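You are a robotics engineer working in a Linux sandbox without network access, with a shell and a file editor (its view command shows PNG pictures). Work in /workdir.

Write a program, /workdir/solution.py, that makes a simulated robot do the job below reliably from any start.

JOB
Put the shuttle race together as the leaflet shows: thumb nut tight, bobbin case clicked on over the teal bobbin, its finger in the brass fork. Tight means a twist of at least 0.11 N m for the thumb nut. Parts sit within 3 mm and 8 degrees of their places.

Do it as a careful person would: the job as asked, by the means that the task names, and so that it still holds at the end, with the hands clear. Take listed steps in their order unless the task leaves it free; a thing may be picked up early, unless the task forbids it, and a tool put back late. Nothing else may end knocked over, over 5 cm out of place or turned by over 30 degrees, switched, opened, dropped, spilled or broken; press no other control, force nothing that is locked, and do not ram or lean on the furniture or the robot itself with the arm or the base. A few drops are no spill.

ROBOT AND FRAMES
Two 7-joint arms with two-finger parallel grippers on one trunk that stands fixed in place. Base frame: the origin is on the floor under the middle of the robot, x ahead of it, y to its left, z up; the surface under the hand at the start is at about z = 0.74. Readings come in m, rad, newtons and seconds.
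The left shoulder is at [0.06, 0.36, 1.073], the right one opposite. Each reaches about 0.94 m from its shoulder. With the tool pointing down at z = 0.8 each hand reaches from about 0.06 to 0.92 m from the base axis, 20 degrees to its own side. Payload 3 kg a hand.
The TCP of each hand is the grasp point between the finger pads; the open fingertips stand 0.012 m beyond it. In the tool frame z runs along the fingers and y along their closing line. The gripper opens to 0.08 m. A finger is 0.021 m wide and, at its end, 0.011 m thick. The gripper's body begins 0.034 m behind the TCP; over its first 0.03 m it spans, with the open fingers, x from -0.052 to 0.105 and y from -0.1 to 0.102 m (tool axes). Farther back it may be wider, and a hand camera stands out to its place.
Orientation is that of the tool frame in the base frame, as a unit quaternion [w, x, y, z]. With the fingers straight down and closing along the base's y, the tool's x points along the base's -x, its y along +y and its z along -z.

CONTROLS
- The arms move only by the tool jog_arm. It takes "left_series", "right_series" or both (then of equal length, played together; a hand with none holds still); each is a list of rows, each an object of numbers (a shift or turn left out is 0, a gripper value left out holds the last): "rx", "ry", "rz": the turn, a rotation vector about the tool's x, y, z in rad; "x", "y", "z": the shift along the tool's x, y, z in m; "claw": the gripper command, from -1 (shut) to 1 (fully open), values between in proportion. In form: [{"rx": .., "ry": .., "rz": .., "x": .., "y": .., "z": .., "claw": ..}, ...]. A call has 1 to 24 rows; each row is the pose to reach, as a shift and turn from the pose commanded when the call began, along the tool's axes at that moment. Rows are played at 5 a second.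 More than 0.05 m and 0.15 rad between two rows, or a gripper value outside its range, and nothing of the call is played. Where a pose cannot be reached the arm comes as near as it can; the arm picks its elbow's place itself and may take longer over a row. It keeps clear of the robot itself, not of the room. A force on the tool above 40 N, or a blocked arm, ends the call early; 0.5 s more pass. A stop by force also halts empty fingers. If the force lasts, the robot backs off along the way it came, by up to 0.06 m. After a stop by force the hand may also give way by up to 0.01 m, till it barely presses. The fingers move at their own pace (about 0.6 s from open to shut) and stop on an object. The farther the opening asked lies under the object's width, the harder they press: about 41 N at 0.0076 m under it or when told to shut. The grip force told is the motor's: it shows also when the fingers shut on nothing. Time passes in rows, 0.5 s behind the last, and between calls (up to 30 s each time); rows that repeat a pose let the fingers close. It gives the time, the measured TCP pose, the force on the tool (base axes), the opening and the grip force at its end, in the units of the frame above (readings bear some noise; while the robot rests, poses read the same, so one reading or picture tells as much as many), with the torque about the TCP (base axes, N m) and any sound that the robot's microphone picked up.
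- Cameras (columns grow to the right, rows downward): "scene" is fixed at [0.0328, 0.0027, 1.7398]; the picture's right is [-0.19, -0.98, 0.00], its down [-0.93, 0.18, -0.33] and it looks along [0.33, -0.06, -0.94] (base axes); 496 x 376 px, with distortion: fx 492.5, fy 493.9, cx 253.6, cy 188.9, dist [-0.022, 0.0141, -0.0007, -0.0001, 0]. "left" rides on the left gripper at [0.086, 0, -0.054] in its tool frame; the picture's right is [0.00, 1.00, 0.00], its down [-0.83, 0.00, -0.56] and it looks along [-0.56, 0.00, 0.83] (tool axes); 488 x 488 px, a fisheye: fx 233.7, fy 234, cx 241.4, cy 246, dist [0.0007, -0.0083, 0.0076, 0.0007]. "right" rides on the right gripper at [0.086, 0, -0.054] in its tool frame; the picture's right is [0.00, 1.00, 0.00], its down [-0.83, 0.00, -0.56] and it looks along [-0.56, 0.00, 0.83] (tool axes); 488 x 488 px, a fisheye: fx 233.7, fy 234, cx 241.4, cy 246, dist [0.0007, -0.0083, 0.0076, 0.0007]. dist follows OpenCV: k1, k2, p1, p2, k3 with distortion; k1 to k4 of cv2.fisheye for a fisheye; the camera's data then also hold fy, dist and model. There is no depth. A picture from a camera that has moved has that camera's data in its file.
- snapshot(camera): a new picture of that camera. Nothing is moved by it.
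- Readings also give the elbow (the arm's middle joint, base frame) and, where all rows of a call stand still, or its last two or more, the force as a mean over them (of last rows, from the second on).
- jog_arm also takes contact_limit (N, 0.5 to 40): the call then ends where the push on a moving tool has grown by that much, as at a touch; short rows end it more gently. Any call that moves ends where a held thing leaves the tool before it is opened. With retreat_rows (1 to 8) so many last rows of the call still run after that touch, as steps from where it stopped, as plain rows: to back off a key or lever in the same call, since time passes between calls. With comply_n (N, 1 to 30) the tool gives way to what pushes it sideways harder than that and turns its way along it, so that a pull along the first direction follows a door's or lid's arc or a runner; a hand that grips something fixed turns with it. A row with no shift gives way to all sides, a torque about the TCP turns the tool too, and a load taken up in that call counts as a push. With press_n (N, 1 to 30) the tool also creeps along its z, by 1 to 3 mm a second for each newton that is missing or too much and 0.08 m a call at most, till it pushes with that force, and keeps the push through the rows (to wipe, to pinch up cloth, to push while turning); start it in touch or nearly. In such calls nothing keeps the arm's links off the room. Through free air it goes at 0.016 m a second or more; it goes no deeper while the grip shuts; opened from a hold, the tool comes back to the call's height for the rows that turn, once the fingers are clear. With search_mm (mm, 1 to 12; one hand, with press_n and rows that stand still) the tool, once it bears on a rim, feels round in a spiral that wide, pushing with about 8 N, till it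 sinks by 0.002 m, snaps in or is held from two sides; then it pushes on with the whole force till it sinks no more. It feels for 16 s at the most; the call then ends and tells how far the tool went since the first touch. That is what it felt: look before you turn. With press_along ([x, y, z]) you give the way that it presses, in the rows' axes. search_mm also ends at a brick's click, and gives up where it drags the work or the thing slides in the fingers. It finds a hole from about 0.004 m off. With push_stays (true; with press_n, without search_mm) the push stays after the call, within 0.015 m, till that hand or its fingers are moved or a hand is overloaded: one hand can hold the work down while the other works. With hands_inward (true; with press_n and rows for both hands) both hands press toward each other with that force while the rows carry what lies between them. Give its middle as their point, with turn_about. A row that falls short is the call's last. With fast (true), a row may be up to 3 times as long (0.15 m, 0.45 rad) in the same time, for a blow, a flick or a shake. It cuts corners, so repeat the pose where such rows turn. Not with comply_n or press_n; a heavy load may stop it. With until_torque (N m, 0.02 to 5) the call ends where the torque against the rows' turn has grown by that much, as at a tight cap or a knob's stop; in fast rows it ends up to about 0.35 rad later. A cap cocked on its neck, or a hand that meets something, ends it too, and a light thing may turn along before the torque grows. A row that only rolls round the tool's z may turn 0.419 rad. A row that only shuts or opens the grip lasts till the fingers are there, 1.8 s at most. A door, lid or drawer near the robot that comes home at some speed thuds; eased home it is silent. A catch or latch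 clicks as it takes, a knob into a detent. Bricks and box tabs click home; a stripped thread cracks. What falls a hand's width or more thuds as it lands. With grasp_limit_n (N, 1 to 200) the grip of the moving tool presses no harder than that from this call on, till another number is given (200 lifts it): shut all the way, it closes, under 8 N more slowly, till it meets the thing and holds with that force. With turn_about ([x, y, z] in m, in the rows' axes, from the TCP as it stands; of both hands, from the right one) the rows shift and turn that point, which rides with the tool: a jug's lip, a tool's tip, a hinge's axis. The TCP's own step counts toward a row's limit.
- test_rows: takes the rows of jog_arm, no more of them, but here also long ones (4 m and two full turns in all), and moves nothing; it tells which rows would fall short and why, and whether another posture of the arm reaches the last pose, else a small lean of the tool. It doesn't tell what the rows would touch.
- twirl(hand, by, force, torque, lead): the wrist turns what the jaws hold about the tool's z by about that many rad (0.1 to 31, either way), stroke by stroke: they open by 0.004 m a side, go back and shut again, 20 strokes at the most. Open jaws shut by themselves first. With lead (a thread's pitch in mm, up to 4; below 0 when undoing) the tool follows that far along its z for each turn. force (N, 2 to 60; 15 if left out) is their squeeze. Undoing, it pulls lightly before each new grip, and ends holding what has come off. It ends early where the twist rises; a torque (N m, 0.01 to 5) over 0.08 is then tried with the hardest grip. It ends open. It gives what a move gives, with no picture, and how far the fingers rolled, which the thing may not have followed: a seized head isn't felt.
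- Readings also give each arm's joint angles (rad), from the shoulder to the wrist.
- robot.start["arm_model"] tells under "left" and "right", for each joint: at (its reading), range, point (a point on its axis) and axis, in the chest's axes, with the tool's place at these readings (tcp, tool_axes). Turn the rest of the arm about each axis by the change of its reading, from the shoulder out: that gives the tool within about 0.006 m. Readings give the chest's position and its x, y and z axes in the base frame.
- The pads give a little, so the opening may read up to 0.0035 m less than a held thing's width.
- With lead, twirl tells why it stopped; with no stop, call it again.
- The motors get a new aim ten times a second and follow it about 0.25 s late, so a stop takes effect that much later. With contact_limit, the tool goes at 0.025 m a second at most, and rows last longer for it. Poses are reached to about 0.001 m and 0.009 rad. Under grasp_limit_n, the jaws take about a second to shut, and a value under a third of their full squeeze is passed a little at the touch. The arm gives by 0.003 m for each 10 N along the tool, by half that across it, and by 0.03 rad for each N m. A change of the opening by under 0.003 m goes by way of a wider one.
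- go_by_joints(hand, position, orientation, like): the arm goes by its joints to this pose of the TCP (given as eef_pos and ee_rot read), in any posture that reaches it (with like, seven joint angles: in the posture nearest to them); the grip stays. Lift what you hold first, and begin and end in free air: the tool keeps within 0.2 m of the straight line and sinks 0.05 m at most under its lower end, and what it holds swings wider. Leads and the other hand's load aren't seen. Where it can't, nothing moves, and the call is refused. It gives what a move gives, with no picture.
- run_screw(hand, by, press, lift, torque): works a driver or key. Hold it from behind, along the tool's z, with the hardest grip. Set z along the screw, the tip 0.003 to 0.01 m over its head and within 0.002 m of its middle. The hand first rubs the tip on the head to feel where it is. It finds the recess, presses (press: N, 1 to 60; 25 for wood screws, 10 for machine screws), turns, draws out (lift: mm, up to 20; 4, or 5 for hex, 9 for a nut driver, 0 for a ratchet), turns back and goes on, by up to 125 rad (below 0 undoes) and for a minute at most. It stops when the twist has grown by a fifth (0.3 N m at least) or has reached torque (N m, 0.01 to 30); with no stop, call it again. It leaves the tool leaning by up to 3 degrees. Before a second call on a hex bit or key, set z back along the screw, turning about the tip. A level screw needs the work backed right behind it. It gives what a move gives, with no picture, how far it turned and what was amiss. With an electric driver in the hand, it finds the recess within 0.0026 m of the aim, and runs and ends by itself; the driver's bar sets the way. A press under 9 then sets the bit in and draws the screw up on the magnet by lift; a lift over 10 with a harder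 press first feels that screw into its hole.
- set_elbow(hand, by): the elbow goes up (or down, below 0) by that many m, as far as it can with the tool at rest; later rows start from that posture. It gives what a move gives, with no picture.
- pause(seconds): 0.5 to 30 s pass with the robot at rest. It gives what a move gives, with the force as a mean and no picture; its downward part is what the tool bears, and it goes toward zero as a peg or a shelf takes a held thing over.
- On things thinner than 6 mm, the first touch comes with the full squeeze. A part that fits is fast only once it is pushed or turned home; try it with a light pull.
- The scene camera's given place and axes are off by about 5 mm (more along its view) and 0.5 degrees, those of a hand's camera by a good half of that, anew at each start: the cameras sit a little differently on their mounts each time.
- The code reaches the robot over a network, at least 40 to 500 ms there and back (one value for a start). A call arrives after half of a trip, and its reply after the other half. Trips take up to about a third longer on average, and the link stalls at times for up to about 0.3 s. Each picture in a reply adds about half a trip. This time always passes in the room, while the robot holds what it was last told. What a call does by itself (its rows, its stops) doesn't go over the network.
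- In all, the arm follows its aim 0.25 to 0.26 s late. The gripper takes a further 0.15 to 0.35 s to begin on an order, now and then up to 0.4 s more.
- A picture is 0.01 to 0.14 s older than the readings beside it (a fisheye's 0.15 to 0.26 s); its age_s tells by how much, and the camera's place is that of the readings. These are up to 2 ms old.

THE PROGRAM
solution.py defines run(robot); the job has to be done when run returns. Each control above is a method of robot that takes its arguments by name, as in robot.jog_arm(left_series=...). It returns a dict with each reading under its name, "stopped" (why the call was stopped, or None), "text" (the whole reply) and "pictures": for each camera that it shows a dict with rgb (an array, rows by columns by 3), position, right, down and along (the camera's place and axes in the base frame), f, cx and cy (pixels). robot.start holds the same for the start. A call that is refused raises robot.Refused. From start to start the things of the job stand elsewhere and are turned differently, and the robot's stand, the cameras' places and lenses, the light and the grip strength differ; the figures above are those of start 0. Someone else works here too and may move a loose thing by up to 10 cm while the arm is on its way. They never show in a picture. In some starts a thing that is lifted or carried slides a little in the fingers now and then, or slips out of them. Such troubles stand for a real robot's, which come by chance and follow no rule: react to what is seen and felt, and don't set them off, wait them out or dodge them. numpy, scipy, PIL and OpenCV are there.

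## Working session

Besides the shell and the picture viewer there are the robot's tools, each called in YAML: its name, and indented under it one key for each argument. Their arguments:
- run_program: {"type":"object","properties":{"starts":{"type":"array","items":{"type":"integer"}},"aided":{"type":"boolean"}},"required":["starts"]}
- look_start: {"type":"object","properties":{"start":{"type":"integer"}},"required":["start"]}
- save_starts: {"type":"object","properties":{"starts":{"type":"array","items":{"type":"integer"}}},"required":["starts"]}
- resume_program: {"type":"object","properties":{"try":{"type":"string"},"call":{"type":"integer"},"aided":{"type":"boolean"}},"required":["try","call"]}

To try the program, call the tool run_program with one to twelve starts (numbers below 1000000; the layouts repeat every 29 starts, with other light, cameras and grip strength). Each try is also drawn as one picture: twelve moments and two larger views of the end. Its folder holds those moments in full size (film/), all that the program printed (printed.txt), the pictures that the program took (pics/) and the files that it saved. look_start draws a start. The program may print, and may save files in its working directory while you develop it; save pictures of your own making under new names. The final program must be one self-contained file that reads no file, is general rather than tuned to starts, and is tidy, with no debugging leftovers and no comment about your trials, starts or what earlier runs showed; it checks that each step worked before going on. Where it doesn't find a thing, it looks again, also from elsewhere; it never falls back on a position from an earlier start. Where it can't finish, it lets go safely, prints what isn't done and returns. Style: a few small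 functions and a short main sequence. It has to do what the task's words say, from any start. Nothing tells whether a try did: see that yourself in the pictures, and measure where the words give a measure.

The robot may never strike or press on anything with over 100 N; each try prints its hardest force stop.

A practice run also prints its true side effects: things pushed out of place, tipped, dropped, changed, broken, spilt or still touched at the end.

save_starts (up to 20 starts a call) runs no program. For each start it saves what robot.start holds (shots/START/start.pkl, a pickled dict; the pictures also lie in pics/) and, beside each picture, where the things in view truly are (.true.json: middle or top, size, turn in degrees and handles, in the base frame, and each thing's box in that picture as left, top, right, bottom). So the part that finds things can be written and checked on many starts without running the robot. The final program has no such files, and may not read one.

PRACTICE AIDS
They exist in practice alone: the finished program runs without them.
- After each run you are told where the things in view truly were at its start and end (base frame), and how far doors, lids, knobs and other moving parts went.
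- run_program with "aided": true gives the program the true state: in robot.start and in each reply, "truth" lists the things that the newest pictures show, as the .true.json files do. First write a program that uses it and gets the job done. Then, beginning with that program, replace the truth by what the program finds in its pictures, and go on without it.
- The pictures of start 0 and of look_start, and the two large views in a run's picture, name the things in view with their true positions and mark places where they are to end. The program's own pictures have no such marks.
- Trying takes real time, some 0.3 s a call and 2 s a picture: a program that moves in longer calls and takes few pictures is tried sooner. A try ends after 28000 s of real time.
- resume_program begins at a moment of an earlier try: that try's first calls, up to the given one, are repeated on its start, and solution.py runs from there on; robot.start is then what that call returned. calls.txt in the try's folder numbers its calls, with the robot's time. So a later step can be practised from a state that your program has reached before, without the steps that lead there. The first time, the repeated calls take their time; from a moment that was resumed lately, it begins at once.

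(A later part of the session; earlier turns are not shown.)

```bash
cd /workdir; cat dev/exp48.py; echo ----; cat dev/exp50.py; for r in 048 049 050 051; do for d in runs/${r}_*; do echo == $d; grep -vE "follow|SHORT|elbow|inspect|located|sits|race |mount|tray|hover|in hand|ALT|insert|grip" $d/log.txt | cut -c1-170 | tail -22; done; done 2>/dev/null | head -150
```

```text
def tighten(hand, bench):
    """Turns the nut on in strokes till it stops three strokes in a row with more than the twist asked for."""
    nut = bench.poses['nut']

    def tool(roll, turned):
        return hand.above(bench.poses['race'] @ SEATS['nut'], max(nut[2, 3] - TABLE + 7 - turned / 450, 39.5) + TIP, roll)

    rolls = np.arange(130, -131, -10)
    costs = np.array([bench.overlap(apply(tool(roll, 9000), BODY)) for roll in rolls])
    labels, _ = ndimage.label(costs <= np.sort(costs)[5])
    rolls = rolls[labels == np.bincount(labels[labels > 0]).argmax()][:25]
    hand.travel(pose(z=15) @ tool(rolls[0], 0), bench, 27)
    if not watch_race(hand, bench):
        raise Trouble('the race was moved')
    turned, stops = 0, 0
    while stops < 3 and turned < 3600:
        hand.follow([hand.aim @ pose(rz=-turn) for turn in np.arange(20, rolls[0] - hand.roll(hand.aim) + 1, 20)])
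        hand.move(tool(rolls[0], turned), step=5, contact_limit=8)
        hand.grip(0, grasp_limit_n=23)
        hand.jog([hand.aim @ pose(z=turn / 450, rz=turn) for turn in rolls[0] - rolls[2::2]], until_torque=0.125)
        turned, stops = turned + max(rolls[0] - hand.roll(hand.at), 20), (stops + 1) * ('torque' in hand.stopped)
        log('stroke', turned, stops, hand.width, CLOCK[1][hand.side + '_gripper_force'], CLOCK[1][hand.side + '_torque'], numbers(inv(bench.poses['race'] @ SEATS['nut']) @ hand.at)[:3], tell('nut'), err('race', bench.poses['race']))  # DEV
        if stops:
            def say(*what):
                r = CLOCK[1]
                log('M', *what, 'roll', round(hand.roll(hand.at), 1), 'nut', wrap(TRUTH[NAME['nut']]['yaw'] - TRUTH[NAME['race']]['yaw']), 'race', TRUTH[NAME['race']]['yaw'], TRUTH[NAME['race']]['centre'][:2], 'tz', r[hand.side + '_torque'][2], 'F', r[hand.side + '_wrist_force'], 'w', round(hand.width, 1), r[hand.side + '_gripper_force'], hand.stopped[:18], r.get('heard', ''))
            say('stop')
            for limit, feed in (23, 0), (23, 0.05), (200, 0.05):
                hand.grip(27, grasp_limit_n=200)
                hand.follow([hand.aim @ pose(rz=-turn) for turn in np.arange(20, 60 - hand.roll(hand.aim) + 1, 20)])
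                hand.follow([hand.aim @ pose(rz=turn) for turn in np.arange(20, hand.roll(hand.aim) - 60 + 1, 20)])
                hand.move(tool(60, turned), step=5, contact_limit=8)
                hand.grip(0, grasp_limit_n=limit)
                hand.jog([hand.aim @ pose(rz=-t) for t in range(5, 51, 5)]); say('undone', limit, feed)
                for thr in 0.04, 0.07, 0.1, 0.125, 0.15, 0.18, 0.22:
                    hand.grip(27, grasp_limit_n=200)
                    hand.move(tool(hand.roll(hand.aim) if hand.roll(hand.aim) > -20 else hand.roll(hand.aim) + 60, turned), step=5, contact_limit=8)
                    hand.grip(0, grasp_limit_n=limit)
                    r0 = hand.roll(hand.at)
                    hand.jog([hand.aim @ pose(z=t * feed, rz=t) for t in np.arange(1, 25) * 2.5], until_torque=thr); say(thr, 'by', r0 - hand.roll(hand.at))
            hand.grip(27, grasp_limit_n=200)
            hand.move(pose(z=26) @ hand.aim)
            report(); raise SystemExit
        hand.grip(27, grasp_limit_n=200)
    hand.move(pose(z=26) @ hand.aim)
    bench.poses['nut'] = bench.poses['race'] @ SEATS['nut']
    if stops < 3:
        raise Trouble('the nut does not get tight')


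FASTENINGS['nut'] = (tighten, 7.5)
_run = run
def run(robot):
    with suppress(SystemExit):
        _run(robot)
----
RNG = np.random.default_rng(0)
def true_spot(bench, name, off):
    c = np.array(TRUTH[NAME[name]]['centre']) * 1000
    p = c + np.r_[RNG.uniform(-off, off, 2), 0]
    return pose(p[0], p[1], float(bench.read(bench.ground, p)))
def likely_spots(bench, name, last):
    if last is not None and apart(last, true_spot(bench, name, 0)) < 25: yield last
    yield true_spot(bench, name, 8)
def drop(bench, name):
    T = locate(bench, name)
    if T is None or lean(T) > 30: return False
    hand, G, width, fits = choose_grip(bench, name, T)
    pick(hand, bench, name, T, G, width)
    kind = RNG.choice(['table', 'edge', 'top', 'tray'], p=[.3, .3, .25, .15])
    a = RNG.uniform(0, 360)
    spot = dict(table=free_spot(hand, bench), edge=bench.poses['race'] @ pose(RNG.uniform(-60, 60), RNG.choice([-1, 1]) * RNG.uniform(30, 46)),
                top=bench.poses['race'] @ pose(rz=a) @ pose(RNG.uniform(3, 25)), tray=bench.poses['tray'] @ pose(*RNG.choice([(44, 70), (90, 0), (0, 110), (0, 0)])))[kind]
    if hand.stretch(spot[:3, 3]) > 10: spot, kind = free_spot(hand, bench), 'table'
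    tilt = RNG.choice([-28, 0, 40, 52]) if kind in ('top', 'edge') else RNG.choice([45, 52])
    if name == 'ring': tilt = tilt / 2
    goals = [hand.above(spot, 30, roll) @ pose(ry=tilt) for roll in range(-100, 101, 20)]
    body = np.vstack([hull(hand.width + 8), apply(hand.hold, creases(SHAPES[name])[::8, :3])])
    goals = [pose(z=bench.headroom(apply(g, body))) @ g for g in goals]
    goal = min(goals, key=lambda g: g[2, 3] + hand.strain(g) + RNG.uniform(0, 5))
    hand.travel(goal, bench)
    release(hand, bench)
    hand.robot.pause(seconds=2)
    v = look_at(hand, bench, spot, 0, 260); follow_up(v, bench)
    log('HIGH', name, kind, tilt, tell(name))
    spot = true_spot(bench, name, 12)
    h = hand_for(bench, spot)
    for ahead in 65, 10: follow_up(look_at(h, bench, spot, ahead), bench)
    log('SAMPLE', name, spot[:3, 3], tell(name))
    bench.poses[name] = true_spot(bench, name, 5)
    return TRUTH[NAME[name]]['tilt'] % 180 < 10
def run(robot):
    global RNG
    RNG = np.random.default_rng(int(abs(robot.start['left_eef_pos'][0] * 1e4)) + int(np.array(robot.start['pictures']['left']['rgb']).sum()))
    robot = Spy(robot); bench = Bench(robot)
    get_bearings(bench)
    for name in SEATS:
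        for _ in range(3):
            try:
                if not drop(bench, name): break
            except Trouble as t:
                log('PRINT', t); let_go(bench)
        ok = False
        for _ in range(5):
            try:
                T = locate(bench, name)
                if T is None: break
                if sits(bench, name, T, dict(nut=7.5, case=4).get(name, 2.3)): bench.build_in(name); ok = True; break
                carry(bench, name, T)
            except Trouble as t:
                log('PRINT', t); let_go(bench)
        log('RESULT', name, ok, tell(name))
    report()
== runs/048_start3
== runs/049_start3
[16 c58 97s] stock ('hook', array([-2.7, -5.3])) ('bobbin', array([ 1.8, -1.2])) ('ring', array([0.5, 5.2])) ('nut', array([-1.2, -1.4])) ('case', array([-1.1,  1.2]))
[49 c225 390s] stroke 240.54 0 18.7 19.8 [-0.04, 0.02, 0.02] [ 1.38 -0.21 23.3 ] ('true', array([36.9, -0.4, 37. ,  1. ]), 0) [ 0.6 -0.6 -0.  -0.   0.   0. ]
[49 c230 400s] stroke 480.66 0 18.7 20.8 [-0.03, 0.0, 0.01] [-0.26 -0.28 22.9 ] ('true', array([ 37.6,   0.3,  37. , 122. ]), 0) [-0.4  0.4 -0.  -0.   0.   0. ]
[49 c235 411s] stroke 720.99 0 18.8 20.0 [-0.01, 0.01, 0.03] [-0.54 -0.25 22.5 ] ('true', array([  37.6,    0.3,   36. , -117. ]), 0) [-0.4  0.4 -0.  -0.   0.   0. ]
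[49 c240 421s] stroke 961.27 0 18.8 20.6 [0.01, 0.01, -0.01] [ 0.01 -0.44 21.9 ] ('true', array([36.9, -0.4, 36. ,  3. ]), 0) [-0.4  0.4 -0.  -0.   0.   0. ]
[49 c245 431s] stroke 1201.43 0 18.6 21.2 [0.02, 0.0, 0.05] [ 0.11 -0.1  21.5 ] ('true', array([ 37.6,   0.3,  35. , 124. ]), 0) [-0.4  0.4 -0.  -0.   0.   0. ]
[49 c250 441s] stroke 1441.58 0 18.8 20.3 [0.0, -0.04, 0.01] [ 0.05 -0.02 21.3 ] ('true', array([  37.6,    0.3,   35. , -116. ]), 0) [-0.4  0.4 -0.  -0.   0.   0. ]
[49 c255 452s] stroke 1681.43 0 18.6 20.7 [-0.01, 0.0, -0.03] [ 0.42  0.16 19.9 ] ('true', array([37.6,  0.3, 34. ,  5. ]), 0) [-0.4  0.4 -0.  -0.   0.   0. ]
[49 c260 463s] stroke 1921.54 0 18.5 21.4 [-0.02, 0.04, 0.0] [-0.22  0.15 20.3 ] ('true', array([ 37.6,   0.3,  34. , 125. ]), 0) [-0.4  0.4 -0.  -0.   0.   0. ]
[49 c265 473s] stroke 2161.73 0 18.5 20.7 [0.04, 0.03, -0.04] [ 0.42  0.16 19.  ] ('true', array([  36.9,   -0.4,   33. , -115. ]), 0) [ 0.6  0.4 -0.  -0.   0.   0. ]
[49 c270 481s] stroke 2183.53 1 18.8 20.6 [-0.05, -0.07, 0.13] [-0.02  0.06 19.4 ] ('true', array([  36.9,   -0.4,   33. , -137. ]), 0) [ 0.6  0.4 -0.  -0.   0.   0. ]
== runs/049_start5
[16 c58 94s] stock ('hook', array([-1.8, -7.1])) ('bobbin', array([-232.3,  715.7])) ('ring', array([ 3.1, -1.9])) ('nut', array([2.1, 0.9])) ('case', array([ 0.7, -2.4])
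[47 c211 342s] PRINT Looking again: a finger met something beside the bobbin.
[83 c367 596s] stroke 240.04 0 18.5 21.3 [-0.03, -0.01, 0.0] [-0.15  0.51 23.3 ] ('true', array([  36.2,   -0. ,   37. , -143. ]), 0) [ 0.6  0.1  0.  -0.2  0.   0. ]
[83 c372 606s] stroke 480.54 0 18.4 21.8 [0.01, -0.03, -0.02] [ 0.54 -0.31 24.3 ] ('true', array([ 37.1,  -0.5,  37. , -23. ]), 0) [ 0.6  0.1  0.  -0.2  0.   0. ]
[83 c377 616s] stroke 721.05 0 18.4 21.5 [0.01, -0.05, -0.01] [ 0.77 -0.31 23.1 ] ('true', array([37.1, -0.5, 36. , 97. ]), 0) [ 0.6  0.1  0.  -0.2  0.   0. ]
[83 c382 626s] stroke 961.6 0 18.7 21.6 [-0.06, 0.08, -0.01] [ 1.21 -0.55 23.4 ] ('true', array([  37.1,   -0.5,   36. , -143. ]), 0) [ 0.6  0.1  0.  -0.2  0.   0. ]
[83 c387 637s] stroke 1202.0 0 18.8 21.7 [0.04, 0.0, -0.03] [ 1.04 -0.23 22.5 ] ('true', array([ 37.6,   0.4,  35. , -22. ]), 0) [ 0.6  0.1  0.  -0.2  0.   0. ]
[83 c392 647s] stroke 1442.55 0 18.5 21.5 [0.01, 0.0, -0.02] [ 1.07 -0.59 21.6 ] ('true', array([37.1, -0.5, 35. , 98. ]), 0) [ 0.6  0.1  0.  -0.2  0.   0. ]
[83 c397 657s] stroke 1683.05 0 18.6 21.2 [-0.01, -0.05, -0.01] [ 1.  -0.1 21.1] ('true', array([  36.7,    0.9,   34. , -143. ]), 0) [ 0.6  0.1  0.  -0.2  0.   0. ]
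[83 c402 668s] stroke 1923.59 0 18.5 21.1 [0.02, 0.01, -0.02] [ 1.3  -0.37 19.7 ] ('true', array([ 37.6,   0.4,  33. , -23. ]), 0) [ 0.6  0.1  0.  -0.2  0.   0. ]
[83 c407 677s] stroke 2163.6 0 18.8 21.6 [-0.03, 0.03, 0.02] [ 0.87  0.09 20.1 ] ('true', array([37.6,  0.4, 33. , 98. ]), 0) [ 0.6  0.1  0.  -0.2  0.   0. ]
[83 c412 686s] stroke 2183.6 1 18.6 21.8 [0.05, 0.05, 0.01] [ 0.28  0.05 20.2 ] ('true', array([37.6,  0.4, 33. , 78. ]), 0) [ 0.6  0.1  0.  -0.2  0.   0. ]
== runs/050_start10
[16 c59 101s] stock ('hook', array([0.5, 2.5])) ('bobbin', array([-2.2,  0.4])) ('ring', array([ 1.1, -4. ])) ('nut', array([-1.1, -0.4])) ('case', array([-0.7, -1.5]))
[23 c96 177s]   jog stopped in row 1 (right hand): the held thing left the tool; the commanded pose is now the measured one [ 0.73  0.66 13.7   0.01  0.04  0.24] {'contac
[23 c96 177s] PRINT Looking again: stopped in row 1 (right hand): the held thing left the tool; the commanded pose is now the measured one.
[54 c250 428s] stroke 240.14 0 18.9 17.8 [0.06, 0.06, -0.01] [-0.64  1.09 24.2 ] ('true', array([ 36.6,  -0. ,  37. , -44. ]), 0) [-0.1  0.2 -0.   0.1  0.   0. ]
[54 c255 438s] stroke 480.15 0 18.4 18.2 [0.01, 0.03, -0.02] [ 0.03  0.13 24.  ] ('true', array([36.6, -0. , 37. , 76. ]), 0) [-0.1  0.2 -0.   0.1  0.   0. ]
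[54 c260 449s] stroke 720.23 0 18.5 18.4 [-0.02, 0.03, 0.0] [-0.19  0.52 22.8 ] ('true', array([  36.6,   -0. ,   36. , -164. ]), 0) [-0.1  0.2 -0.   0.1  0.   0. ]
[54 c265 460s] stroke 960.74 0 18.9 18.7 [-0.01, 0.02, -0.04] [ 0.3  -0.19 22.8 ] ('true', array([ 36.6,  -0. ,  36. , -44. ]), 0) [-0.1  0.2 -0.   0.1  0.   0. ]
[54 c270 471s] stroke 1200.9 0 18.8 18.6 [-0.02, -0.01, -0.02] [ 0.3  -0.19 21.3 ] ('true', array([36.6, -0. , 35. , 76. ]), 0) [-0.1  0.2 -0.   0.1  0.   0. ]
[54 c275 482s] stroke 1441.12 0 18.9 18.8 [-0.02, -0.03, 0.0] [ 0.08  0.21 21.4 ] ('true', array([  36.6,   -0. ,   35. , -164. ]), 0) [-0.1  0.2 -0.   0.1  0.   0. ]
[54 c280 492s] stroke 1681.5 0 18.6 18.2 [0.02, -0.02, 0.03] [ 0.19  0.01 21.2 ] ('true', array([ 36.6,  -0. ,  34. , -44. ]), 0) [-0.1  0.2 -0.   0.1  0.   0. ]
[54 c285 502s] stroke 1921.68 0 18.7 18.4 [0.0, 0.03, 0.0] [ 0.7  -0.47 20.8 ] ('true', array([36.6, -0. , 33. , 77. ]), 0) [-0.1  0.2 -0.   0.1  0.   0. ]
[54 c290 513s] stroke 2161.8 0 18.6 18.6 [0.02, 0.0, -0.05] [ 0.58  0.22 20.1 ] ('true', array([  37.2,    0.8,   33. , -163. ]), 0) [-0.1  0.2 -0.   0.1  0.   0. ]
[54 c295 522s] stroke 2181.8 1 18.5 19.2 [-0.08, -0.02, 0.06] [-0.24  0.44 20.2 ] ('true', array([ 37.4,  -0.6,  33. , 176. ]), 0) [-0.1  0.2 -0.   0.1  0.   0. ]
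== runs/050_start15
[16 c60 114s] stock ('hook', array([205.,   4.])) ('bobbin', array([-209. ,    0.2])) ('ring', array([-0.1, -1.2])) ('nut', array([0.2, 1.2])) ('case', array([-0.4,  1.1]
[49 c221 436s] stroke 240.17 0 18.7 21.9 [0.04, 0.04, -0.03] [-0.29 -0.43 22.9 ] ('true', array([ 36.8,  -0.1,  37. , -90. ]), 0) [-0.1 -0.1 -0.   0.6  0.   0. ]
[49 c226 447s] stroke 480.31 0 18.6 21.8 [-0.02, -0.02, 0.04] [-0.72 -0.16 22.8 ] ('true', array([36.8, -0.1, 37. , 32. ]), 0) [-0.1 -0.1 -0.   0.6  0.   0. ]
[49 c231 458s] stroke 720.58 0 18.5 22.0 [-0.04, 0.0, 0.0] [-0.66  0.05 22.4 ] ('true', array([ 36.8,  -0.1,  36. , 153. ]), 0) [-0.1 -0.1 -0.   0.6  0.   0. ]
[49 c236 469s] stroke 960.63 0 18.6 22.7 [-0.01, -0.03, -0.02] [-0.44 -0.15 21.4 ] ('true', array([ 36.8,  -0.1,  36. , -86. ]), 0) [-0.1 -0.1 -0.   0.6  0.   0. ]
[49 c241 480s] stroke 1200.66 0 18.7 21.9 [0.02, -0.02, 0.02] [-0.73 -0.02 21.3 ] ('true', array([36.8, -0.1, 35. , 35. ]), 0) [-0.1 -0.1 -0.   0.6  0.   0. ]
[49 c246 492s] stroke 1440.91 0 18.7 21.9 [-0.03, -0.01, 0.02] [-0.87 -0.02 21.2 ] ('true', array([ 36.8,  -0.1,  35. , 156. ]), 0) [-0.1 -0.1 -0.   0.6  0.   0. ]
[49 c251 502s] stroke 1681.08 0 18.7 22.1 [0.03, 0.0, 0.02] [-0.22 -0.5  20.  ] ('true', array([ 36.8,  -0.1,  34. , -84. ]), 0) [-0.1 -0.1 -0.   0.6  0.   0. ]
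[49 c256 514s] stroke 1921.49 0 18.5 21.5 [0.04, 0.01, 0.0] [-0.45  0.13 19.9 ] ('true', array([36.1,  0.6, 34. , 36. ]), 0) [-0.1 -0.1 -0.   0.6  0.   0. ]
[49 c261 524s] stroke 2161.54 0 18.7 21.8 [0.03, 0.0, -0.04] [-0.29 -0.57 19.2 ] ('true', array([ 36.8,  -0.1,  33. , 157. ]), 0) [-0.1 -0.1 -0.   0.6  0.   0. ]
[49 c266 534s] stroke 2201.36 1 18.9 22.2 [-0.03, 0.0, 0.01] [-0.22 -0.36 19.5 ] ('true', array([ 36.8,  -0.1,  33. , 117. ]), 0) [-0.1 -0.1 -0.   0.6  0.   0. ]
== runs/050_start3
[16 c59 97s] stock ('hook', array([-1.8,  0.3])) ('bobbin', array([ 1.7, -0.9])) ('ring', array([ 1.6, -1.8])) ('nut', array([-1.3, -1.1])) ('case', array([-1.1,  0.8]))
[49 c222 385s] stroke 240.36 0 18.7 21.5 [-0.04, 0.03, 0.02] [ 1.08 -0.04 23.1 ] ('true', array([36.9, -0.4, 37. ,  1. ]), 0) [-0.2 -0.3 -0.  -0.1  0.   0. ]
[49 c227 396s] stroke 480.41 0 18.6 20.4 [0.01, 0.02, -0.02] [-0.57 -0.25 22.9 ] ('true', array([ 36.9,  -0.4,  37. , 123. ]), 0) [-0.2 -0.3 -0.  -0.1  0.   0. ]
[49 c232 406s] stroke 720.42 0 18.6 20.9 [0.04, -0.01, -0.01] [ 0.09  0.05 22.9 ] ('true', array([  36.2,    0.4,   36. , -116. ]), 0) [-0.2 -0.3 -0.  -0.1  0.   0. ]
[49 c237 416s] stroke 960.65 0 18.7 20.3 [0.0, -0.02, -0.04] [-0.12 -0.   21.8 ] ('true', array([36.2,  0.4, 36. ,  4. ]), 0) [-0.2 -0.3 -0.  -0.1  0.   0. ]
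[49 c242 427s] stroke 1200.86 0 18.6 20.8 [-0.03, 0.0, 0.01] [-0.2  -0.07 22.3 ] ('true', array([ 36.2,   0.4,  35. , 124. ]), 0) [-0.2 -0.3 -0.  -0.1  0.   0. ]
[49 c247 437s] stroke 1441.09 0 18.6 21.4 [-0.05, 0.06, -0.01] [ 0.09  0.05 21.5 ] ('true', array([  36.2,    0.4,   35. , -116. ]), 0) [-0.2 -0.3 -0.  -0.1  0.   0. ]
[49 c252 447s] stroke 1681.32 0 18.6 20.6 [0.03, -0.01, 0.0] [ 0.05  0.41 20.2 ] ('true', array([37.6,  0.3, 34. ,  4. ]), 0) [-0.2  0.7 -0.  -0.1  0.   0. ]
[49 c257 457s] stroke 1921.43 0 18.9 19.8 [0.03, 0.0, 0.02] [ 0.05  0.41 20.1 ] ('true', array([ 36.9,  -0.4,  33. , 124. ]), 0) [-0.2  0.7 -0.  -0.1  0.   0. ]
[49 c262 467s] stroke 2161.94 0 18.6 21.1 [0.01, 0.0, 0.0] [ 0.4   0.31 19.1 ] ('true', array([  36.9,   -0.4,   33. , -116. ]), 0) [-0.2  0.7 -0.  -0.1  0.   0. ]
[49 c267 476s] stroke 2181.94 1 18.7 21.2 [0.04, 0.0, 0.01] [-0.45 -0.54 19.5 ] ('true', array([  36.9,   -0.4,   33. , -134. ]), 0) [-0.2  0.7 -0.  -0.1  0.   0. ]
== runs/051_start1
[16 c60 113s] stock ('hook', array([-0.1,  0.3])) ('bobbin', array([ 3.8, -2.5])) ('ring', array([-0.6,  0.3])) ('nut', array([-0.5, -0.7])) ('case', array([0.3, 1.4]))
[45 c208 404s] stroke 240.23 0 18.9 21.0 [0.04, 0.01, -0.01] [ 0.78 -1.51 24.1 ] ('true', array([ 37.5,  -0.1,  37. , 112. ]), 0) [-0.4  1.1  0.   0.5  0.   0. ]
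[45 c213 415s] stroke 480.31 0 19.2 20.7 [-0.04, 0.03, -0.02] [ 0.98 -1.49 23.4 ] ('true', array([  37.5,   -0.1,   37. , -129. ]), 0) [-0.4  1.1  0.   0.5  0.   0. ]
[45 c218 426s] stroke 720.68 0 18.3 20.9 [-0.02, 0.05, -0.02] [ 1.   -0.98 23.6 ] ('true', array([ 37.3,   0.8,  36. , -12. ]), 0) [-0.4  1.1  0.   0.5  0.   0. ]
[45 c223 437s] stroke 960.86 0 18.7 21.0 [-0.02, -0.02, 0.02] [ 1.15 -1.96 22.5 ] ('true', array([ 36.5,  -0.3,  36. , 106. ]), 0) [-0.4  1.1  0.   0.5  0.   0. ]
[45 c228 448s] stroke 1200.93 0 18.7 21.0 [0.03, -0.01, -0.07] [ 0.25 -0.68 22.5 ] ('true', array([  36.5,   -0.3,   35. , -135. ]), 0) [-0.4  0.1  0.   0.5  0.   0. ]
[45 c233 458s] stroke 1440.68 0 18.5 20.9 [0.02, 0.04, -0.02] [ 0.65 -1.33 21.9 ] ('true', array([ 36.3,   0.7,  35. , -14. ]), 0) [-0.4  1.1  0.   0.5  0.   0. ]
[45 c238 469s] stroke 1680.53 0 18.6 21.2 [-0.03, 0.0, 0.0] [ 0.73 -1.83 21.  ] ('true', array([ 36.5,  -0.3,  34. , 105. ]), 0) [-0.4  1.1  0.   0.5  0.   0. ]
[45 c243 480s] stroke 1920.28 0 18.7 21.0 [0.02, -0.01, -0.04] [ 0.27 -1.49 20.4 ] ('true', array([  36.5,   -0.3,   33. , -135. ]), 0) [-0.4  1.1  0.   0.5  0.   0. ]
[45 c248 491s] stroke 2160.08 0 18.5 21.3 [0.03, -0.02, 0.09] [ 0.   -1.02 20.3 ] ('true', array([ 36.3,   0.7,  33. , -14. ]), 0) [-0.4  1.1  0.   0.5  0.   0. ]
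[45 c253 500s] stroke 2180.08 1 18.7 20.6 [-0.02, 0.0, 0.09] [ 0.59 -0.94 20.3 ] ('true', array([ 36.3,   0.7,  33. , -23. ]), 0) [-0.4  1.1  0.   0.5  0.   0. ]
[45 c257 505s] stroke 2200.08 2 18.8 20.7 [-0.03, 0.01, 0.08] [-0.64 -0.82 19.6 ] ('true', array([ 36.5,  -0.3,  33. , -27. ]), 0) [-0.4  0.1  0.   0.5  0.   0. ]
[45 c261 511s] stroke 2220.08 3 18.8 21.2 [0.06, 0.01, 0.06] [ 0.62 -0.43 19.6 ] ('true', array([ 36.5,  -0.3,  33. , -28. ]), 0) [-0.4  0.1  0.   0.5  0.   0. ]
[45 c262 517s] last turn  18.8 [0.0, -0.02, 0.07] ('true', array([ 36.5,  -0.3,  33. , -29. ]), 0) [-0.4  0.1  0.   0.5  0.   0. ]
[80 c445 827s]   heard snap
[80 c445 827s] press 8 0.4 snap ('true', array([ 1.2,  0.4, 24. ,  2. ]), 0)
[82 c453 838s] end ('hook', array([ 1.6, -0.5, 22. ,  1. ]), 0) ('bobbin', array([  1. ,   0.2,  24. , -63. ]), 0) ('ring', array([ 0., -0., 28., -0.]), 0) ('nut', array(
== runs/051_start12
[16 c64 118s] stock ('hook', array([ 1.2, -0.7])) ('bobbin', array([1.2, 2.5])) ('ring', array([0.8, 0.9])) ('nut', array([ 1.5, -0.5])) ('case', array([1.6, 1.3]))
[56 c275 545s] stroke 240.45 0 18.6 23.7 [0.01, -0.05, 0.01] [ 0.42  0.04 24.4 ] ('true', array([ 37.5,   0.7,  37. , -51. ]), 0) [ 0.5  0.  -0.   0.4  0.   0. ]
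[56 c280 556s] stroke 480.53 0 18.7 23.5 [0.04, -0.02, 0.05] [ 0.28 -0.24 23.6 ] ('true', array([36.8,  0. , 37. , 70. ]), 0) [-0.5  0.  -0.   0.4  0.   0. ]
[56 c285 568s] stroke 720.72 0 18.5 23.3 [0.04, 0.01, -0.02] [ 0.14 -0.24 23.1 ] ('true', array([  36.8,    0. ,   36. , -170. ]), 0) [-0.5  0.  -0.   0.4  0.   0. ]
[56 c290 579s] stroke 960.84 0 18.5 23.3 [0.02, 0.0, 0.04] [ 0.42  0.47 22.6 ] ('true', array([ 37.5,   0.7,  36. , -50. ]), 0) [-0.5  0.  -0.   0.4  0.   0. ]
[56 c295 590s] stroke 1201.17 0 18.6 23.6 [0.05, 0.06, -0.01] [ 0.28  0.05 22.  ] ('true', array([37.5,  0.7, 35. , 70. ]), 0) [-0.5  0.  -0.   0.4  0.   0. ]
[56 c300 602s] stroke 1441.03 0 18.6 23.3 [-0.11, -0.04, 0.03] [ 0.07  0.26 21.2 ] ('true', array([  38.2,    0. ,   35. , -169. ]), 0) [ 0.5  0.  -0.   0.4  0.   0. ]
[56 c305 613s] stroke 1681.24 0 18.4 23.0 [0.02, -0.02, 0.0] [ 0.21  0.12 21.3 ] ('true', array([ 38.2,   0. ,  34. , -50. ]), 0) [ 0.5  0.  -0.   0.4  0.   0. ]
[56 c310 625s] stroke 1921.34 0 18.9 23.2 [-0.02, 0.02, 0.0] [ 0.42  0.04 20.5 ] ('true', array([38.2,  0. , 33. , 71. ]), 0) [ 0.5  0.  -0.   0.4  0.   0. ]
[56 c315 636s] stroke 2161.43 0 18.4 23.0 [0.11, 0.04, -0.04] [ 0.28 -0.24 19.9 ] ('true', array([  36.8,    0. ,   33. , -169. ]), 0) [-0.5  0.  -0.   0.4  0.   0. ]
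[56 c320 645s] stroke 2181.43 1 18.8 23.8 [-0.02, 0.02, 0.02] [ 0.28 -0.1  20.6 ] ('true', array([ 38.2,   0. ,  33. , 171. ]), 0) [ 0.5  0.  -0.   0.4  0.   0. ]
[56 c324 651s] stroke 2201.43 2 18.6 23.0 [-0.04, 0.03, 0.0] [-0.43 -0.09 19.4 ] ('true', array([  38.2,    0. ,   33. , -179. ]), 0) [ 0.5  0.  -0.   0.4  0.   0. ]
[56 c328 657s] stroke 2221.43 3 18.7 22.7 [0.02, 0.04, -0.01] [ 0.49  0.26 19.8 ] ('true', array([ 37.5,   0.7,  33. , 173. ]), 0) [-0.5  0.  -0.   0.4  0.   0. ]
[56 c329 663s] last turn  18.9 [0.03, 0.01, -0.01] ('true', array([ 37.5,   0.7,  33. , 164. ]), 0) [-0.5  0.  -0.   0.4  0.   0. ]
[70 c399 809s]   heard snap
[70 c399 809s] press 8 0.4 snap ('true', array([ 0. , -0.1, 24. ,  0. ]), 0)
[72 c407 821s] end ('hook', array([ 0. , -0.9, 22. ,  0. ]), 0) ('bobbin', array([ 0.,  0., 24., 69.]), 0) ('ring', array([-0.7,  0.7, 28. ,  0. ]), 0) ('nut', array([ 37
== runs/051_start16
[16 c59 104s] stock ('hook', array([-1.7, -0.1])) ('bobbin', array([ 0.1, -0.3])) ('ring', array([-0.1, -1.2])) ('nut', array([-0.6,  0.6])) ('case', array([ 1.4, -0.4]))
[48 c222 419s] stroke 240.05 0 19.1 18.1 [-0.03, 0.0, -0.01] [-0.28 -0.15 24.  ] ('true', array([ 37.7,  -0.2,  37. , 117. ]), 0) [-0.1  0.5 -0.  -0.1  0.   0. ]
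[48 c227 430s] stroke 479.97 0 18.7 18.4 [0.0, -0.01, 0.02] [ 0.02 -0.21 23.5 ] ('true', array([  37.7,   -0.2,   37. , -125. ]), 0) [-0.1  0.5 -0.  -0.1  0.   0. ]
[48 c232 442s] stroke 719.97 0 18.7 18.9 [-0.03, -0.01, -0.04] [ 0.29 -0.36 23.3 ] ('true', array([37.7, -0.2, 36. , -6. ]), 0) [-0.1  0.5 -0.  -0.1  0.   0. ]
[48 c237 452s] stroke 959.85 0 18.5 18.8 [-0.02, 0.05, 0.01] [ 0.49 -0.4  22.6 ] ('true', array([ 37.7,  -0.2,  36. , 114. ]), 0) [-0.1  0.5 -0.  -0.1  0.   0. ]
[48 c242 463s] stroke 1199.95 0 18.5 18.9 [0.03, 0.0, -0.01] [ 0.34 -0.68 22.6 ] ('true', array([  36.7,    0. ,   35. , -127. ]), 0) [-1.1  0.5 -0.  -0.1  0.   0. ]
[48 c247 474s] stroke 1440.05 0 18.7 19.1 [0.03, -0.01, -0.02] [ 1.27 -1.67 22.  ] ('true', array([36.5, -0.3, 35. , -6. ]), 0) [-1.1  0.5 -0.   0.9  0.   0. ]
[48 c252 485s] stroke 1679.75 0 18.9 19.8 [-0.02, 0.0, -0.03] [-0.2  -0.27 21.7 ] ('true', array([ 37.7,  -0.2,  34. , 112. ]), 0) [-0.1  0.5 -0.  -0.1  0.   0. ]
[48 c257 496s] stroke 1920.19 0 18.9 18.5 [0.03, -0.01, 0.0] [ 0.24 -0.66 20.8 ] ('true', array([  37.7,   -0.2,   33. , -129. ]), 0) [-0.1  0.5 -0.  -0.1  0.   0. ]
[48 c262 507s] stroke 2160.3 0 18.5 18.7 [0.07, 0.02, -0.02] [ 0.37 -0.48 20.4 ] ('true', array([37.7, -0.2, 33. , -8. ]), 0) [-0.1  0.5 -0.  -0.1  0.   0. ]
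[48 c267 516s] stroke 2180.3 1 18.8 18.9 [-0.07, -0.05, 0.1] [-0.17 -0.68 19.3 ] ('true', array([ 37.7,  -0.2,  33. , -23. ]), 0) [-0.1  0.5 -0.  -0.1  0.   0. ]
[48 c271 522s] stroke 2200.3 2 19.1 17.5 [0.01, 0.0, 0.11] [ 0.37 -0.48 20.4 ] ('true', array([ 37.7,  -0.2,  33. , -24. ]), 0) [-0.1  0.5 -0.  -0.1  0.   0. ]
[48 c276 529s] stroke 2220.3 3 18.8 17.8 [-0.07, -0.03, 0.14] [-0.35 -0.54 19.9 ] ('true', array([ 37.7,  -0.2,  33. , -24. ]), 0) [-0.1  0.5 -0.  -0.1  0.   0. ]
[48 c277 534s] last turn  18.8 [0.0, -0.03, 0.1] ('true', array([ 37.7,  -0.2,  33. , -25. ]), 0) [-0.1  0.5 -0.  -0.1  0.   0. ]
[59 c330 627s]   heard snap
[59 c330 627s] press 8 0.7 snap ('true', array([ 1. ,  0.1, 24. , -1. ]), 0)
[61 c339 640s] end ('hook', array([ 1. ,  0.2, 22. ,  4. ]), 0) ('bobbin', array([  1.2,   0.8,  24. , 136. ]), 0) ('ring', array([ 0., -0., 28.,  0.]), 0) ('nut', array(
== runs/051_start17
[26 c107 202s] PRINT Looking again: a finger met something beside the hook.
[37 c165 304s]   jog stopped in row 10 (right hand): the held thing left the tool; the commanded pose is now the measured one [ 92.35 -87.27  29.23   0.14  -0.96  11.32] 
[37 c165 304s] PRINT Looking again: stopped in row 10 (right hand): the held thing left the tool; the commanded pose is now the measured one.
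[45 c201 364s] PRINT Looking again: the bobbin is no longer there.
[63 c289 526s] stroke 240.13 0 19.1 20.2 [-0.04, -0.02, -0.02] [-0.09  0.74 23.7 ] ('true', array([37.4,  0.3, 37. , 26. ]), 0) [ 0.1  0.1 -0.   0.3  0.   0. ]
[63 c294 537s] stroke 480.31 0 18.9 20.5 [0.08, -0.02, -0.02] [-0.03  0.21 22.8 ] ('true', array([ 37.4,   0.3,  37. , 147. ]), 0) [ 0.1  0.1 -0.   0.3  0.   0. ]
[63 c299 547s] stroke 720.34 0 19.0 20.2 [-0.01, -0.01, 0.01] [-0.12  0.64 22.8 ] ('true', array([ 37.4,   0.3,  36. , -93. ]), 0) [ 0.1  0.1 -0.   0.3  0.   0. ]
[63 c304 558s] stroke 960.5 0 19.1 20.5 [0.01, 0.01, -0.01] [-0.08  0.43 21.9 ] ('true', array([37.4,  0.3, 36. , 27. ]), 0) [ 0.1  0.1 -0.   0.3  0.   0. ]
[63 c309 568s] stroke 1200.86 0 19.1 19.8 [-0.11, -0.02, 0.0] [-0.12  0.64 21.8 ] ('true', array([ 37.4,   0.3,  35. , 147. ]), 0) [ 0.1  0.1 -0.   0.3  0.   0. ]
[63 c314 579s] stroke 1441.13 0 19.1 19.7 [0.03, 0.06, -0.01] [-0.02  0.62 20.7 ] ('true', array([ 37.4,   0.3,  35. , -93. ]), 0) [ 0.1  0.1 -0.   0.3  0.   0. ]
[63 c319 590s] stroke 1681.25 0 19.0 21.0 [0.0, 0.01, -0.01] [-0.01  1.03 20.7 ] ('true', array([37.1, -0.6, 34. , 27. ]), 0) [ 1.1  0.1 -0.   0.3  0.   0. ]
[63 c324 601s] stroke 1921.72 0 18.9 20.8 [-0.08, 0.01, -0.01] [-0.04  0.93 20.3 ] ('true', array([ 37.4,   0.3,  33. , 148. ]), 0) [ 0.1  0.1 -0.   0.3  0.   0. ]
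[63 c329 612s] stroke 2161.86 0 19.1 20.7 [0.01, 0.04, 0.05] [-0.15  0.55 20.1 ] ('true', array([ 37.4,   0.3,  33. , -90. ]), 0) [ 0.1  0.1 -0.   0.3  0.   0. ]
[63 c334 621s] stroke 2188.1 1 18.8 20.0 [0.01, 0.02, 0.09] [ 0.11 -0.04 19.6 ] ('true', array([  37.4,    0.3,   33. , -106. ]), 0) [ 0.1  0.1 -0.   0.3  0.   0. ]
[63 c339 627s] stroke 2208.1 2 18.7 21.0 [-0.06, 0.0, 0.09] [ 0.06  0.18 19.7 ] ('true', array([  37.4,    0.3,   33. , -115. ]), 0) [ 0.1  0.1 -0.   0.3  0.   0. ]
[63 c343 633s] stroke 2228.1 3 18.8 20.1 [-0.04, 0.06, 0.07] [-0.03  0.21 19.8 ] ('true', array([  37.4,    0.3,   33. , -116. ]), 0) [ 0.1  0.1 -0.   0.3  0.   0. ]
[63 c344 638s] last turn  18.8 [-0.03, 0.0, 0.09] ('true', array([  37.4,    0.3,   33. , -117. ]), 0) [ 0.1  0.1 -0.   0.3  0.   0. ]
[69 c373 690s]   jog stopped in row 15 (left hand): the held thing left the tool; the commanded pose is now the measured one [ 64.18 -74.5   12.46   0.13  -0.2   43.53] {
[69 c373 690s] PRINT Looking again: stopped in row 15 (left hand): the held thing left the tool; the commanded pose is now the measured one.
[77 c412 759s]   heard snap
[77 c412 759s] press 8 0.5 snap ('true', array([-0.6, -0.5, 24. , -0. ]), 0)
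[79 c422 773s] end ('hook', array([-0.6, -1.6, 22. , -2. ]), 0) ('bobbin', array([-0.3, -1. , 24. , 42. ]), 0) ('ring', array([-0.3, -1. , 28. , -0. ]), 0) ('nut', array(
== runs/051_start18
[16 c62 100s] stock ('hook', array([-1.4,  0.6])) ('bobbin', array([ 3.5, -7.6])) ('ring', array([ 1.6, -1.2])) ('nut', array([-0.8, -2.4])) ('case', array([ 0.1, -0.2]))
[53 c242 418s] stroke 240.38 0 18.8 20.7 [-0.02, -0.02, 0.02] [ 0.06 -0.55 24.2 ] ('true', array([37.2, -0.1, 37. , 92. ]), 0) [-0.1  0.3  0.   0.5  0.   0. ]
[53 c247 427s] stroke 480.97 0 18.7 19.8 [-0.09, -0.02, 0.03] [ 0.46 -0.51 23.5 ] ('true', array([  37.2,   -0.1,   37. , -147. ]), 0) [-0.1  0.3  0.   0.5  0.   0. ]
[53 c252 437s] stroke 720.92 0 18.4 20.2 [-0.02, 0.01, -0.01] [ 0.41 -1.02 23.5 ] ('true', array([ 37.2,  -0.1,  36. , -26. ]), 0) [-0.1  0.3  0.   0.5  0.   0. ]
[53 c257 447s] stroke 961.13 0 18.8 19.9 [0.01, 0.01, -0.01] [ 0.65 -0.39 22.5 ] ('true', array([37.2, -0.1, 36. , 94. ]), 0) [-0.1  0.3  0.   0.5  0.   0. ]
[53 c262 457s] stroke 1201.17 0 18.7 20.1 [-0.02, -0.02, -0.02] [ 0.5  -0.91 21.4 ] ('true', array([  37.1,    0.9,   35. , -146. ]), 0) [0.9 0.3 0.  0.5 0.  0. ]
[53 c267 467s] stroke 1441.61 0 18.6 20.2 [-0.01, 0.03, -0.06] [ 0.44 -1.32 21.7 ] ('true', array([ 37.1,   0.9,  35. , -26. ]), 0) [0.9 0.3 0.  0.5 0.  0. ]
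[53 c272 477s] stroke 1681.89 0 18.7 20.0 [0.0, -0.01, -0.01] [ 0.08 -0.75 20.8 ] ('true', array([37.1,  0.9, 34. , 94. ]), 0) [0.9 0.3 0.  0.5 0.  0. ]
```

```bash
cd /workdir; grep -h " M " runs/049_start3/log.txt | sed 's/race.*tz/tz/; s/F \[.*\] w/w/' | cut -c1-130 | head -27
```

```text
[49 c270 481s] M stop 108.2 nut 3.0 tz 0.13 w 18.8 20.6 stopped in row 3 (right hand):
[49 c271 483s] M open 108.2 nut 3.0 tz 0.01 w 26.5 0.1 
[49 c272 484s] M on 96.1 nut 3.0 tz 0.0 w 26.5 0.1 
[49 c273 486s] M shut 96.2 nut 3.0 tz -0.02 w 18.8 19.6 
[49 c274 487s] M open 96.2 nut 3.0 tz 0.03 w 27.2 0.1 
[49 c275 488s] M on 84.1 nut 3.0 tz 0.03 w 27.2 0.0 
[49 c276 490s] M shut 84.3 nut 3.0 tz -0.02 w 18.7 19.5 
[49 c277 491s] M open 84.2 nut 3.0 tz 0.0 w 26.8 0.0 
[49 c278 492s] M on 72.2 nut 3.0 tz -0.04 w 26.8 0.1 
[49 c279 494s] M shut 72.2 nut 2.0 tz 0.03 w 18.7 19.9 
[49 c280 496s] M -5 77.0 nut 3.0 tz 0.01 w 18.7 19.9 
[49 c281 497s] M -5 82.0 nut 6.0 tz 0.0 w 18.7 19.8 
[49 c282 499s] M -5 87.4 nut 11.0 tz -0.05 w 18.7 19.9 
[49 c283 500s] M -5 92.1 nut 16.0 tz -0.02 w 18.7 19.5 
[49 c284 501s] M -5 97.1 nut 21.0 tz -0.01 w 18.7 20.3 
[49 c285 503s] M -5 101.9 nut 26.0 tz -0.01 w 18.7 19.7 
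[49 c286 504s] M -5 107.2 nut 31.0 tz -0.03 w 18.7 20.0 
[49 c287 506s] M -5 112.3 nut 36.0 tz -0.01 w 18.7 19.5 
[49 c288 507s] M -5 117.2 nut 41.0 tz -0.02 w 18.7 19.3 
[49 c289 508s] M -5 122.4 nut 47.0 tz 0.01 w 18.7 20.1 
[49 c290 510s] M 5 117.3 nut 41.0 tz 0.0 w 18.7 20.1 
[49 c291 511s] M 5 112.5 nut 37.0 tz 0.02 w 18.7 19.5 
[49 c292 512s] M 5 107.0 nut 31.0 tz -0.04 w 18.7 19.5 
[49 c293 514s] M 5 102.3 nut 26.0 tz 0.02 w 18.7 20.1 
[49 c294 515s] M 5 97.3 nut 22.0 tz -0.01 w 18.7 19.6 
[49 c295 516s] M 5 92.4 nut 17.0 tz -0.01 w 18.7 20.2 
[49 c296 518s] M 5 87.3 nut 12.0 tz 0.04 w 18.7 20.0 
```

```bash
cd /workdir; grep -h " M " runs/049_start3/log.txt | sed 's/race.*tz/tz/; s/F \[.*\] w/w/' | cut -c1-110 | sed -n 28,50p; for d in runs/050_start10 runs/050_start15; do echo $d;  grep -h " M " $d/log.txt | sed 's/race.*tz/tz/; s/F \[.*\] w/w/' | cut -c1-110; done
```

```text
[49 c297 519s] M 5 82.4 nut 8.0 tz 0.06 w 18.7 19.5 
[49 c298 521s] M 5 77.4 nut 4.0 tz 0.04 w 18.7 19.6 
[49 c299 522s] M 5 72.5 nut 1.0 tz 0.15 w 18.7 19.9 
[49 c300 523s] M 5 67.6 nut -2.0 tz 0.07 w 18.7 19.9 
[49 c301 525s] M 5 62.4 nut -3.0 tz 0.08 w 18.8 21.7 
[49 c302 526s] M 5 57.3 nut -3.0 tz 0.02 w 19.1 21.8 
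[49 c303 528s] M 5 52.3 nut -3.0 tz 0.05 w 18.9 21.0 
[49 c304 529s] M 5 47.6 nut -3.0 tz 0.01 w 18.8 20.5 
[49 c305 530s] M 5 42.7 nut -3.0 tz 0.06 w 18.4 20.1 
[49 c306 532s] M 5 37.6 nut -3.0 tz 0.07 w 18.4 19.9 
[49 c307 533s] M 5 32.4 nut -3.0 tz 0.05 w 19.0 21.0 
[49 c308 535s] M 5 27.3 nut -4.0 tz 0.09 w 18.9 20.9 
[49 c309 536s] M 5 22.4 nut -4.0 tz -0.02 w 18.9 21.0 
[49 c310 537s] M -5 27.2 nut -4.0 tz -0.07 w 18.9 21.8 
[49 c311 539s] M -5 32.2 nut -3.0 tz -0.03 w 18.9 21.1 
[49 c312 540s] M -5 37.1 nut -3.0 tz 0.0 w 18.4 20.0 
[49 c313 542s] M -5 42.1 nut -3.0 tz -0.07 w 18.4 19.5 
[49 c314 543s] M -5 47.3 nut -1.0 tz 0.0 w 18.4 19.7 
[49 c315 544s] M -5 52.3 nut 4.0 tz -0.1 w 18.4 20.0 
[49 c316 546s] M -5 57.1 nut 9.0 tz 0.01 w 18.4 20.0 
[49 c317 547s] M -5 62.4 nut 14.0 tz -0.01 w 18.4 19.8 
runs/050_start10
[54 c295 522s] M stop roll 110.9 nut 176.0 tz 0.06 w 18.5 19.2 stopped in row 3 ( 
[54 c300 530s] M undone 23 0 roll 110.0 nut -156.0 tz 0.0 w 18.8 18.4  
[54 c304 535s] M 0.04 by 0.92 roll 109.0 nut -156.0 tz -0.02 w 18.6 18.0 stopped in row 2 ( 
[54 c308 543s] M 0.07 by 9.55 roll 99.4 nut -165.0 tz -0.08 w 18.9 18.8 stopped in row 5 ( 
[54 c312 550s] M 0.1 by 9.65 roll 89.8 nut -173.0 tz -0.09 w 18.8 18.8 stopped in row 5 ( 
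[54 c316 555s] M 0.12 by 5.18 roll 84.6 nut -177.0 tz -0.05 w 18.9 20.9 stopped in row 3 ( 
[54 c320 562s] M 0.15 by 8.53 roll 76.1 nut 176.0 tz -0.05 w 18.7 19.0 stopped in row 4 ( 
[54 c324 574s] M 0.18 by 59.55 roll 16.4 nut 175.0 tz 0.07 w 18.4 18.9  
[54 c328 586s] M 0.22 by 59.5 roll -43.6 nut 174.0 tz 0.05 w 18.8 18.9  
[54 c333 594s] M undone 23 0.05 roll 110.0 nut 174.0 tz -0.07 w 18.9 16.7  
[54 c337 600s] M 0.04 by 0.56 roll 109.4 nut 174.0 tz -0.08 w 18.7 18.9 stopped in row 2 ( 
[54 c341 605s] M 0.07 by 1.05 roll 108.5 nut 174.0 tz -0.06 w 18.5 19.1 stopped in row 2 ( 
[54 c345 611s] M 0.1 by 1.38 roll 107.1 nut 174.0 tz -0.02 w 18.8 19.2 stopped in row 2 ( 
[54 c349 617s] M 0.12 by 1.37 roll 105.7 nut 174.0 tz -0.01 w 18.5 18.6 stopped in row 3 ( 
[54 c353 623s] M 0.15 by 2.07 roll 103.6 nut 174.0 tz 0.05 w 18.9 18.7 stopped in row 3 ( 
[54 c357 634s] M 0.18 by 59.58 roll 44.2 nut 173.0 tz 0.12 w 18.5 19.1  
[54 c361 646s] M 0.22 by 60.34 roll -16.2 nut 172.0 tz 0.09 w 18.6 18.2  
[54 c366 654s] M undone 200 0.05 roll 110.3 nut -155.0 tz -0.03 w 18.4 32.0  
[54 c370 659s] M 0.04 by 1.39 roll 108.9 nut -156.0 tz 0.04 w 18.4 32.3 stopped in row 3 ( 
[54 c374 666s] M 0.07 by 9.78 roll 99.1 nut -166.0 tz -0.02 w 18.5 31.4 stopped in row 5 ( 
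[54 c378 671s] M 0.1 by 7.44 roll 91.7 nut -173.0 tz -0.03 w 18.6 32.2 stopped in row 4 ( 
[54 c382 678s] M 0.12 by 7.34 roll 84.5 nut -179.0 tz -0.08 w 18.4 31.9 stopped in row 4 ( 
[54 c386 683s] M 0.15 by 3.0 roll 81.5 nut 178.0 tz -0.04 w 18.5 32.0 stopped in row 3 ( 
[54 c390 688s] M 0.18 by 4.74 roll 76.7 nut 175.0 tz -0.05 w 18.6 31.5 stopped in row 3 ( 
[54 c394 694s] M 0.22 by 6.02 roll 70.8 nut 170.0 tz -0.04 w 18.5 31.7 stopped in row 4 ( 
runs/050_start15
[49 c266 534s] M stop roll 90.2 nut 117.0 tz 0.01 w 18.9 22.2 stopped in row 4 ( 
[49 c271 542s] M undone 23 0 roll 110.1 nut 167.0 tz 0.0 w 18.3 21.7  
[49 c275 551s] M 0.04 by 22.53 roll 87.5 nut 144.0 tz -0.04 w 18.8 21.2 stopped in row 10  
[49 c279 558s] M 0.07 by 8.71 roll 78.8 nut 134.0 tz -0.04 w 18.5 22.1 stopped in row 5 ( 
[49 c283 566s] M 0.1 by 8.99 roll 70.0 nut 126.0 tz -0.02 w 18.6 21.3 stopped in row 5 ( 
[49 c287 572s] M 0.12 by 4.59 roll 65.4 nut 122.0 tz -0.02 w 18.7 21.9 stopped in row 3 ( 
[49 c291 578s] M 0.15 by 6.08 roll 59.5 nut 117.0 tz -0.06 w 18.6 22.3 stopped in row 3 ( 
[49 c295 585s] M 0.18 by 6.2 roll 53.6 nut 113.0 tz -0.01 w 18.5 22.3 stopped in row 4 ( 
[49 c299 596s] M 0.22 by 59.84 roll -6.1 nut 110.0 tz 0.02 w 18.6 21.4  
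[49 c304 605s] M undone 23 0.05 roll 110.4 nut 133.0 tz 0.03 w 18.8 22.1  
[49 c308 611s] M 0.04 by 0.74 roll 109.6 nut 133.0 tz 0.0 w 18.8 21.9 stopped in row 2 ( 
[49 c312 617s] M 0.07 by 1.6 roll 107.9 nut 132.0 tz -0.03 w 18.6 20.9 stopped in row 3 ( 
[49 c316 623s] M 0.1 by 6.82 roll 101.1 nut 126.0 tz -0.04 w 18.7 22.3 stopped in row 4 ( 
[49 c320 630s] M 0.12 by 5.4 roll 95.7 nut 122.0 tz -0.07 w 18.7 21.9 stopped in row 3 ( 
[49 c324 636s] M 0.15 by 5.67 roll 90.4 nut 118.0 tz -0.12 w 18.5 20.9 stopped in row 3 ( 
[49 c328 642s] M 0.18 by 5.04 roll 85.5 nut 115.0 tz -0.03 w 18.8 22.4 stopped in row 3 ( 
[49 c332 654s] M 0.22 by 59.54 roll 25.9 nut 111.0 tz 0.05 w 18.8 21.1  
[49 c337 663s] M undone 200 0.05 roll 109.8 nut 161.0 tz -0.01 w 18.1 38.3  
[49 c341 670s] M 0.04 by 17.27 roll 92.8 nut 144.0 tz 0.0 w 18.4 38.4 stopped in row 8 ( 
[49 c345 678s] M 0.07 by 9.83 roll 83.1 nut 135.0 tz -0.01 w 18.6 38.2 stopped in row 5 ( 
[49 c349 685s] M 0.1 by 9.36 roll 73.8 nut 126.0 tz -0.03 w 18.5 38.2 stopped in row 5 ( 
[49 c353 693s] M 0.12 by 11.37 roll 62.4 nut 118.0 tz -0.02 w 18.5 37.7 stopped in row 6 ( 
[49 c357 699s] M 0.15 by 1.96 roll 60.6 nut 116.0 tz -0.06 w 18.3 37.6 stopped in row 3 ( 
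[49 c361 706s] M 0.18 by 7.35 roll 53.4 nut 111.0 tz -0.04 w 18.2 37.8 stopped in row 4 ( 
[49 c365 712s] M 0.22 by 1.73 roll 51.9 nut 109.0 tz -0.14 w 18.3 38.0 stopped in row 3 ( 
```

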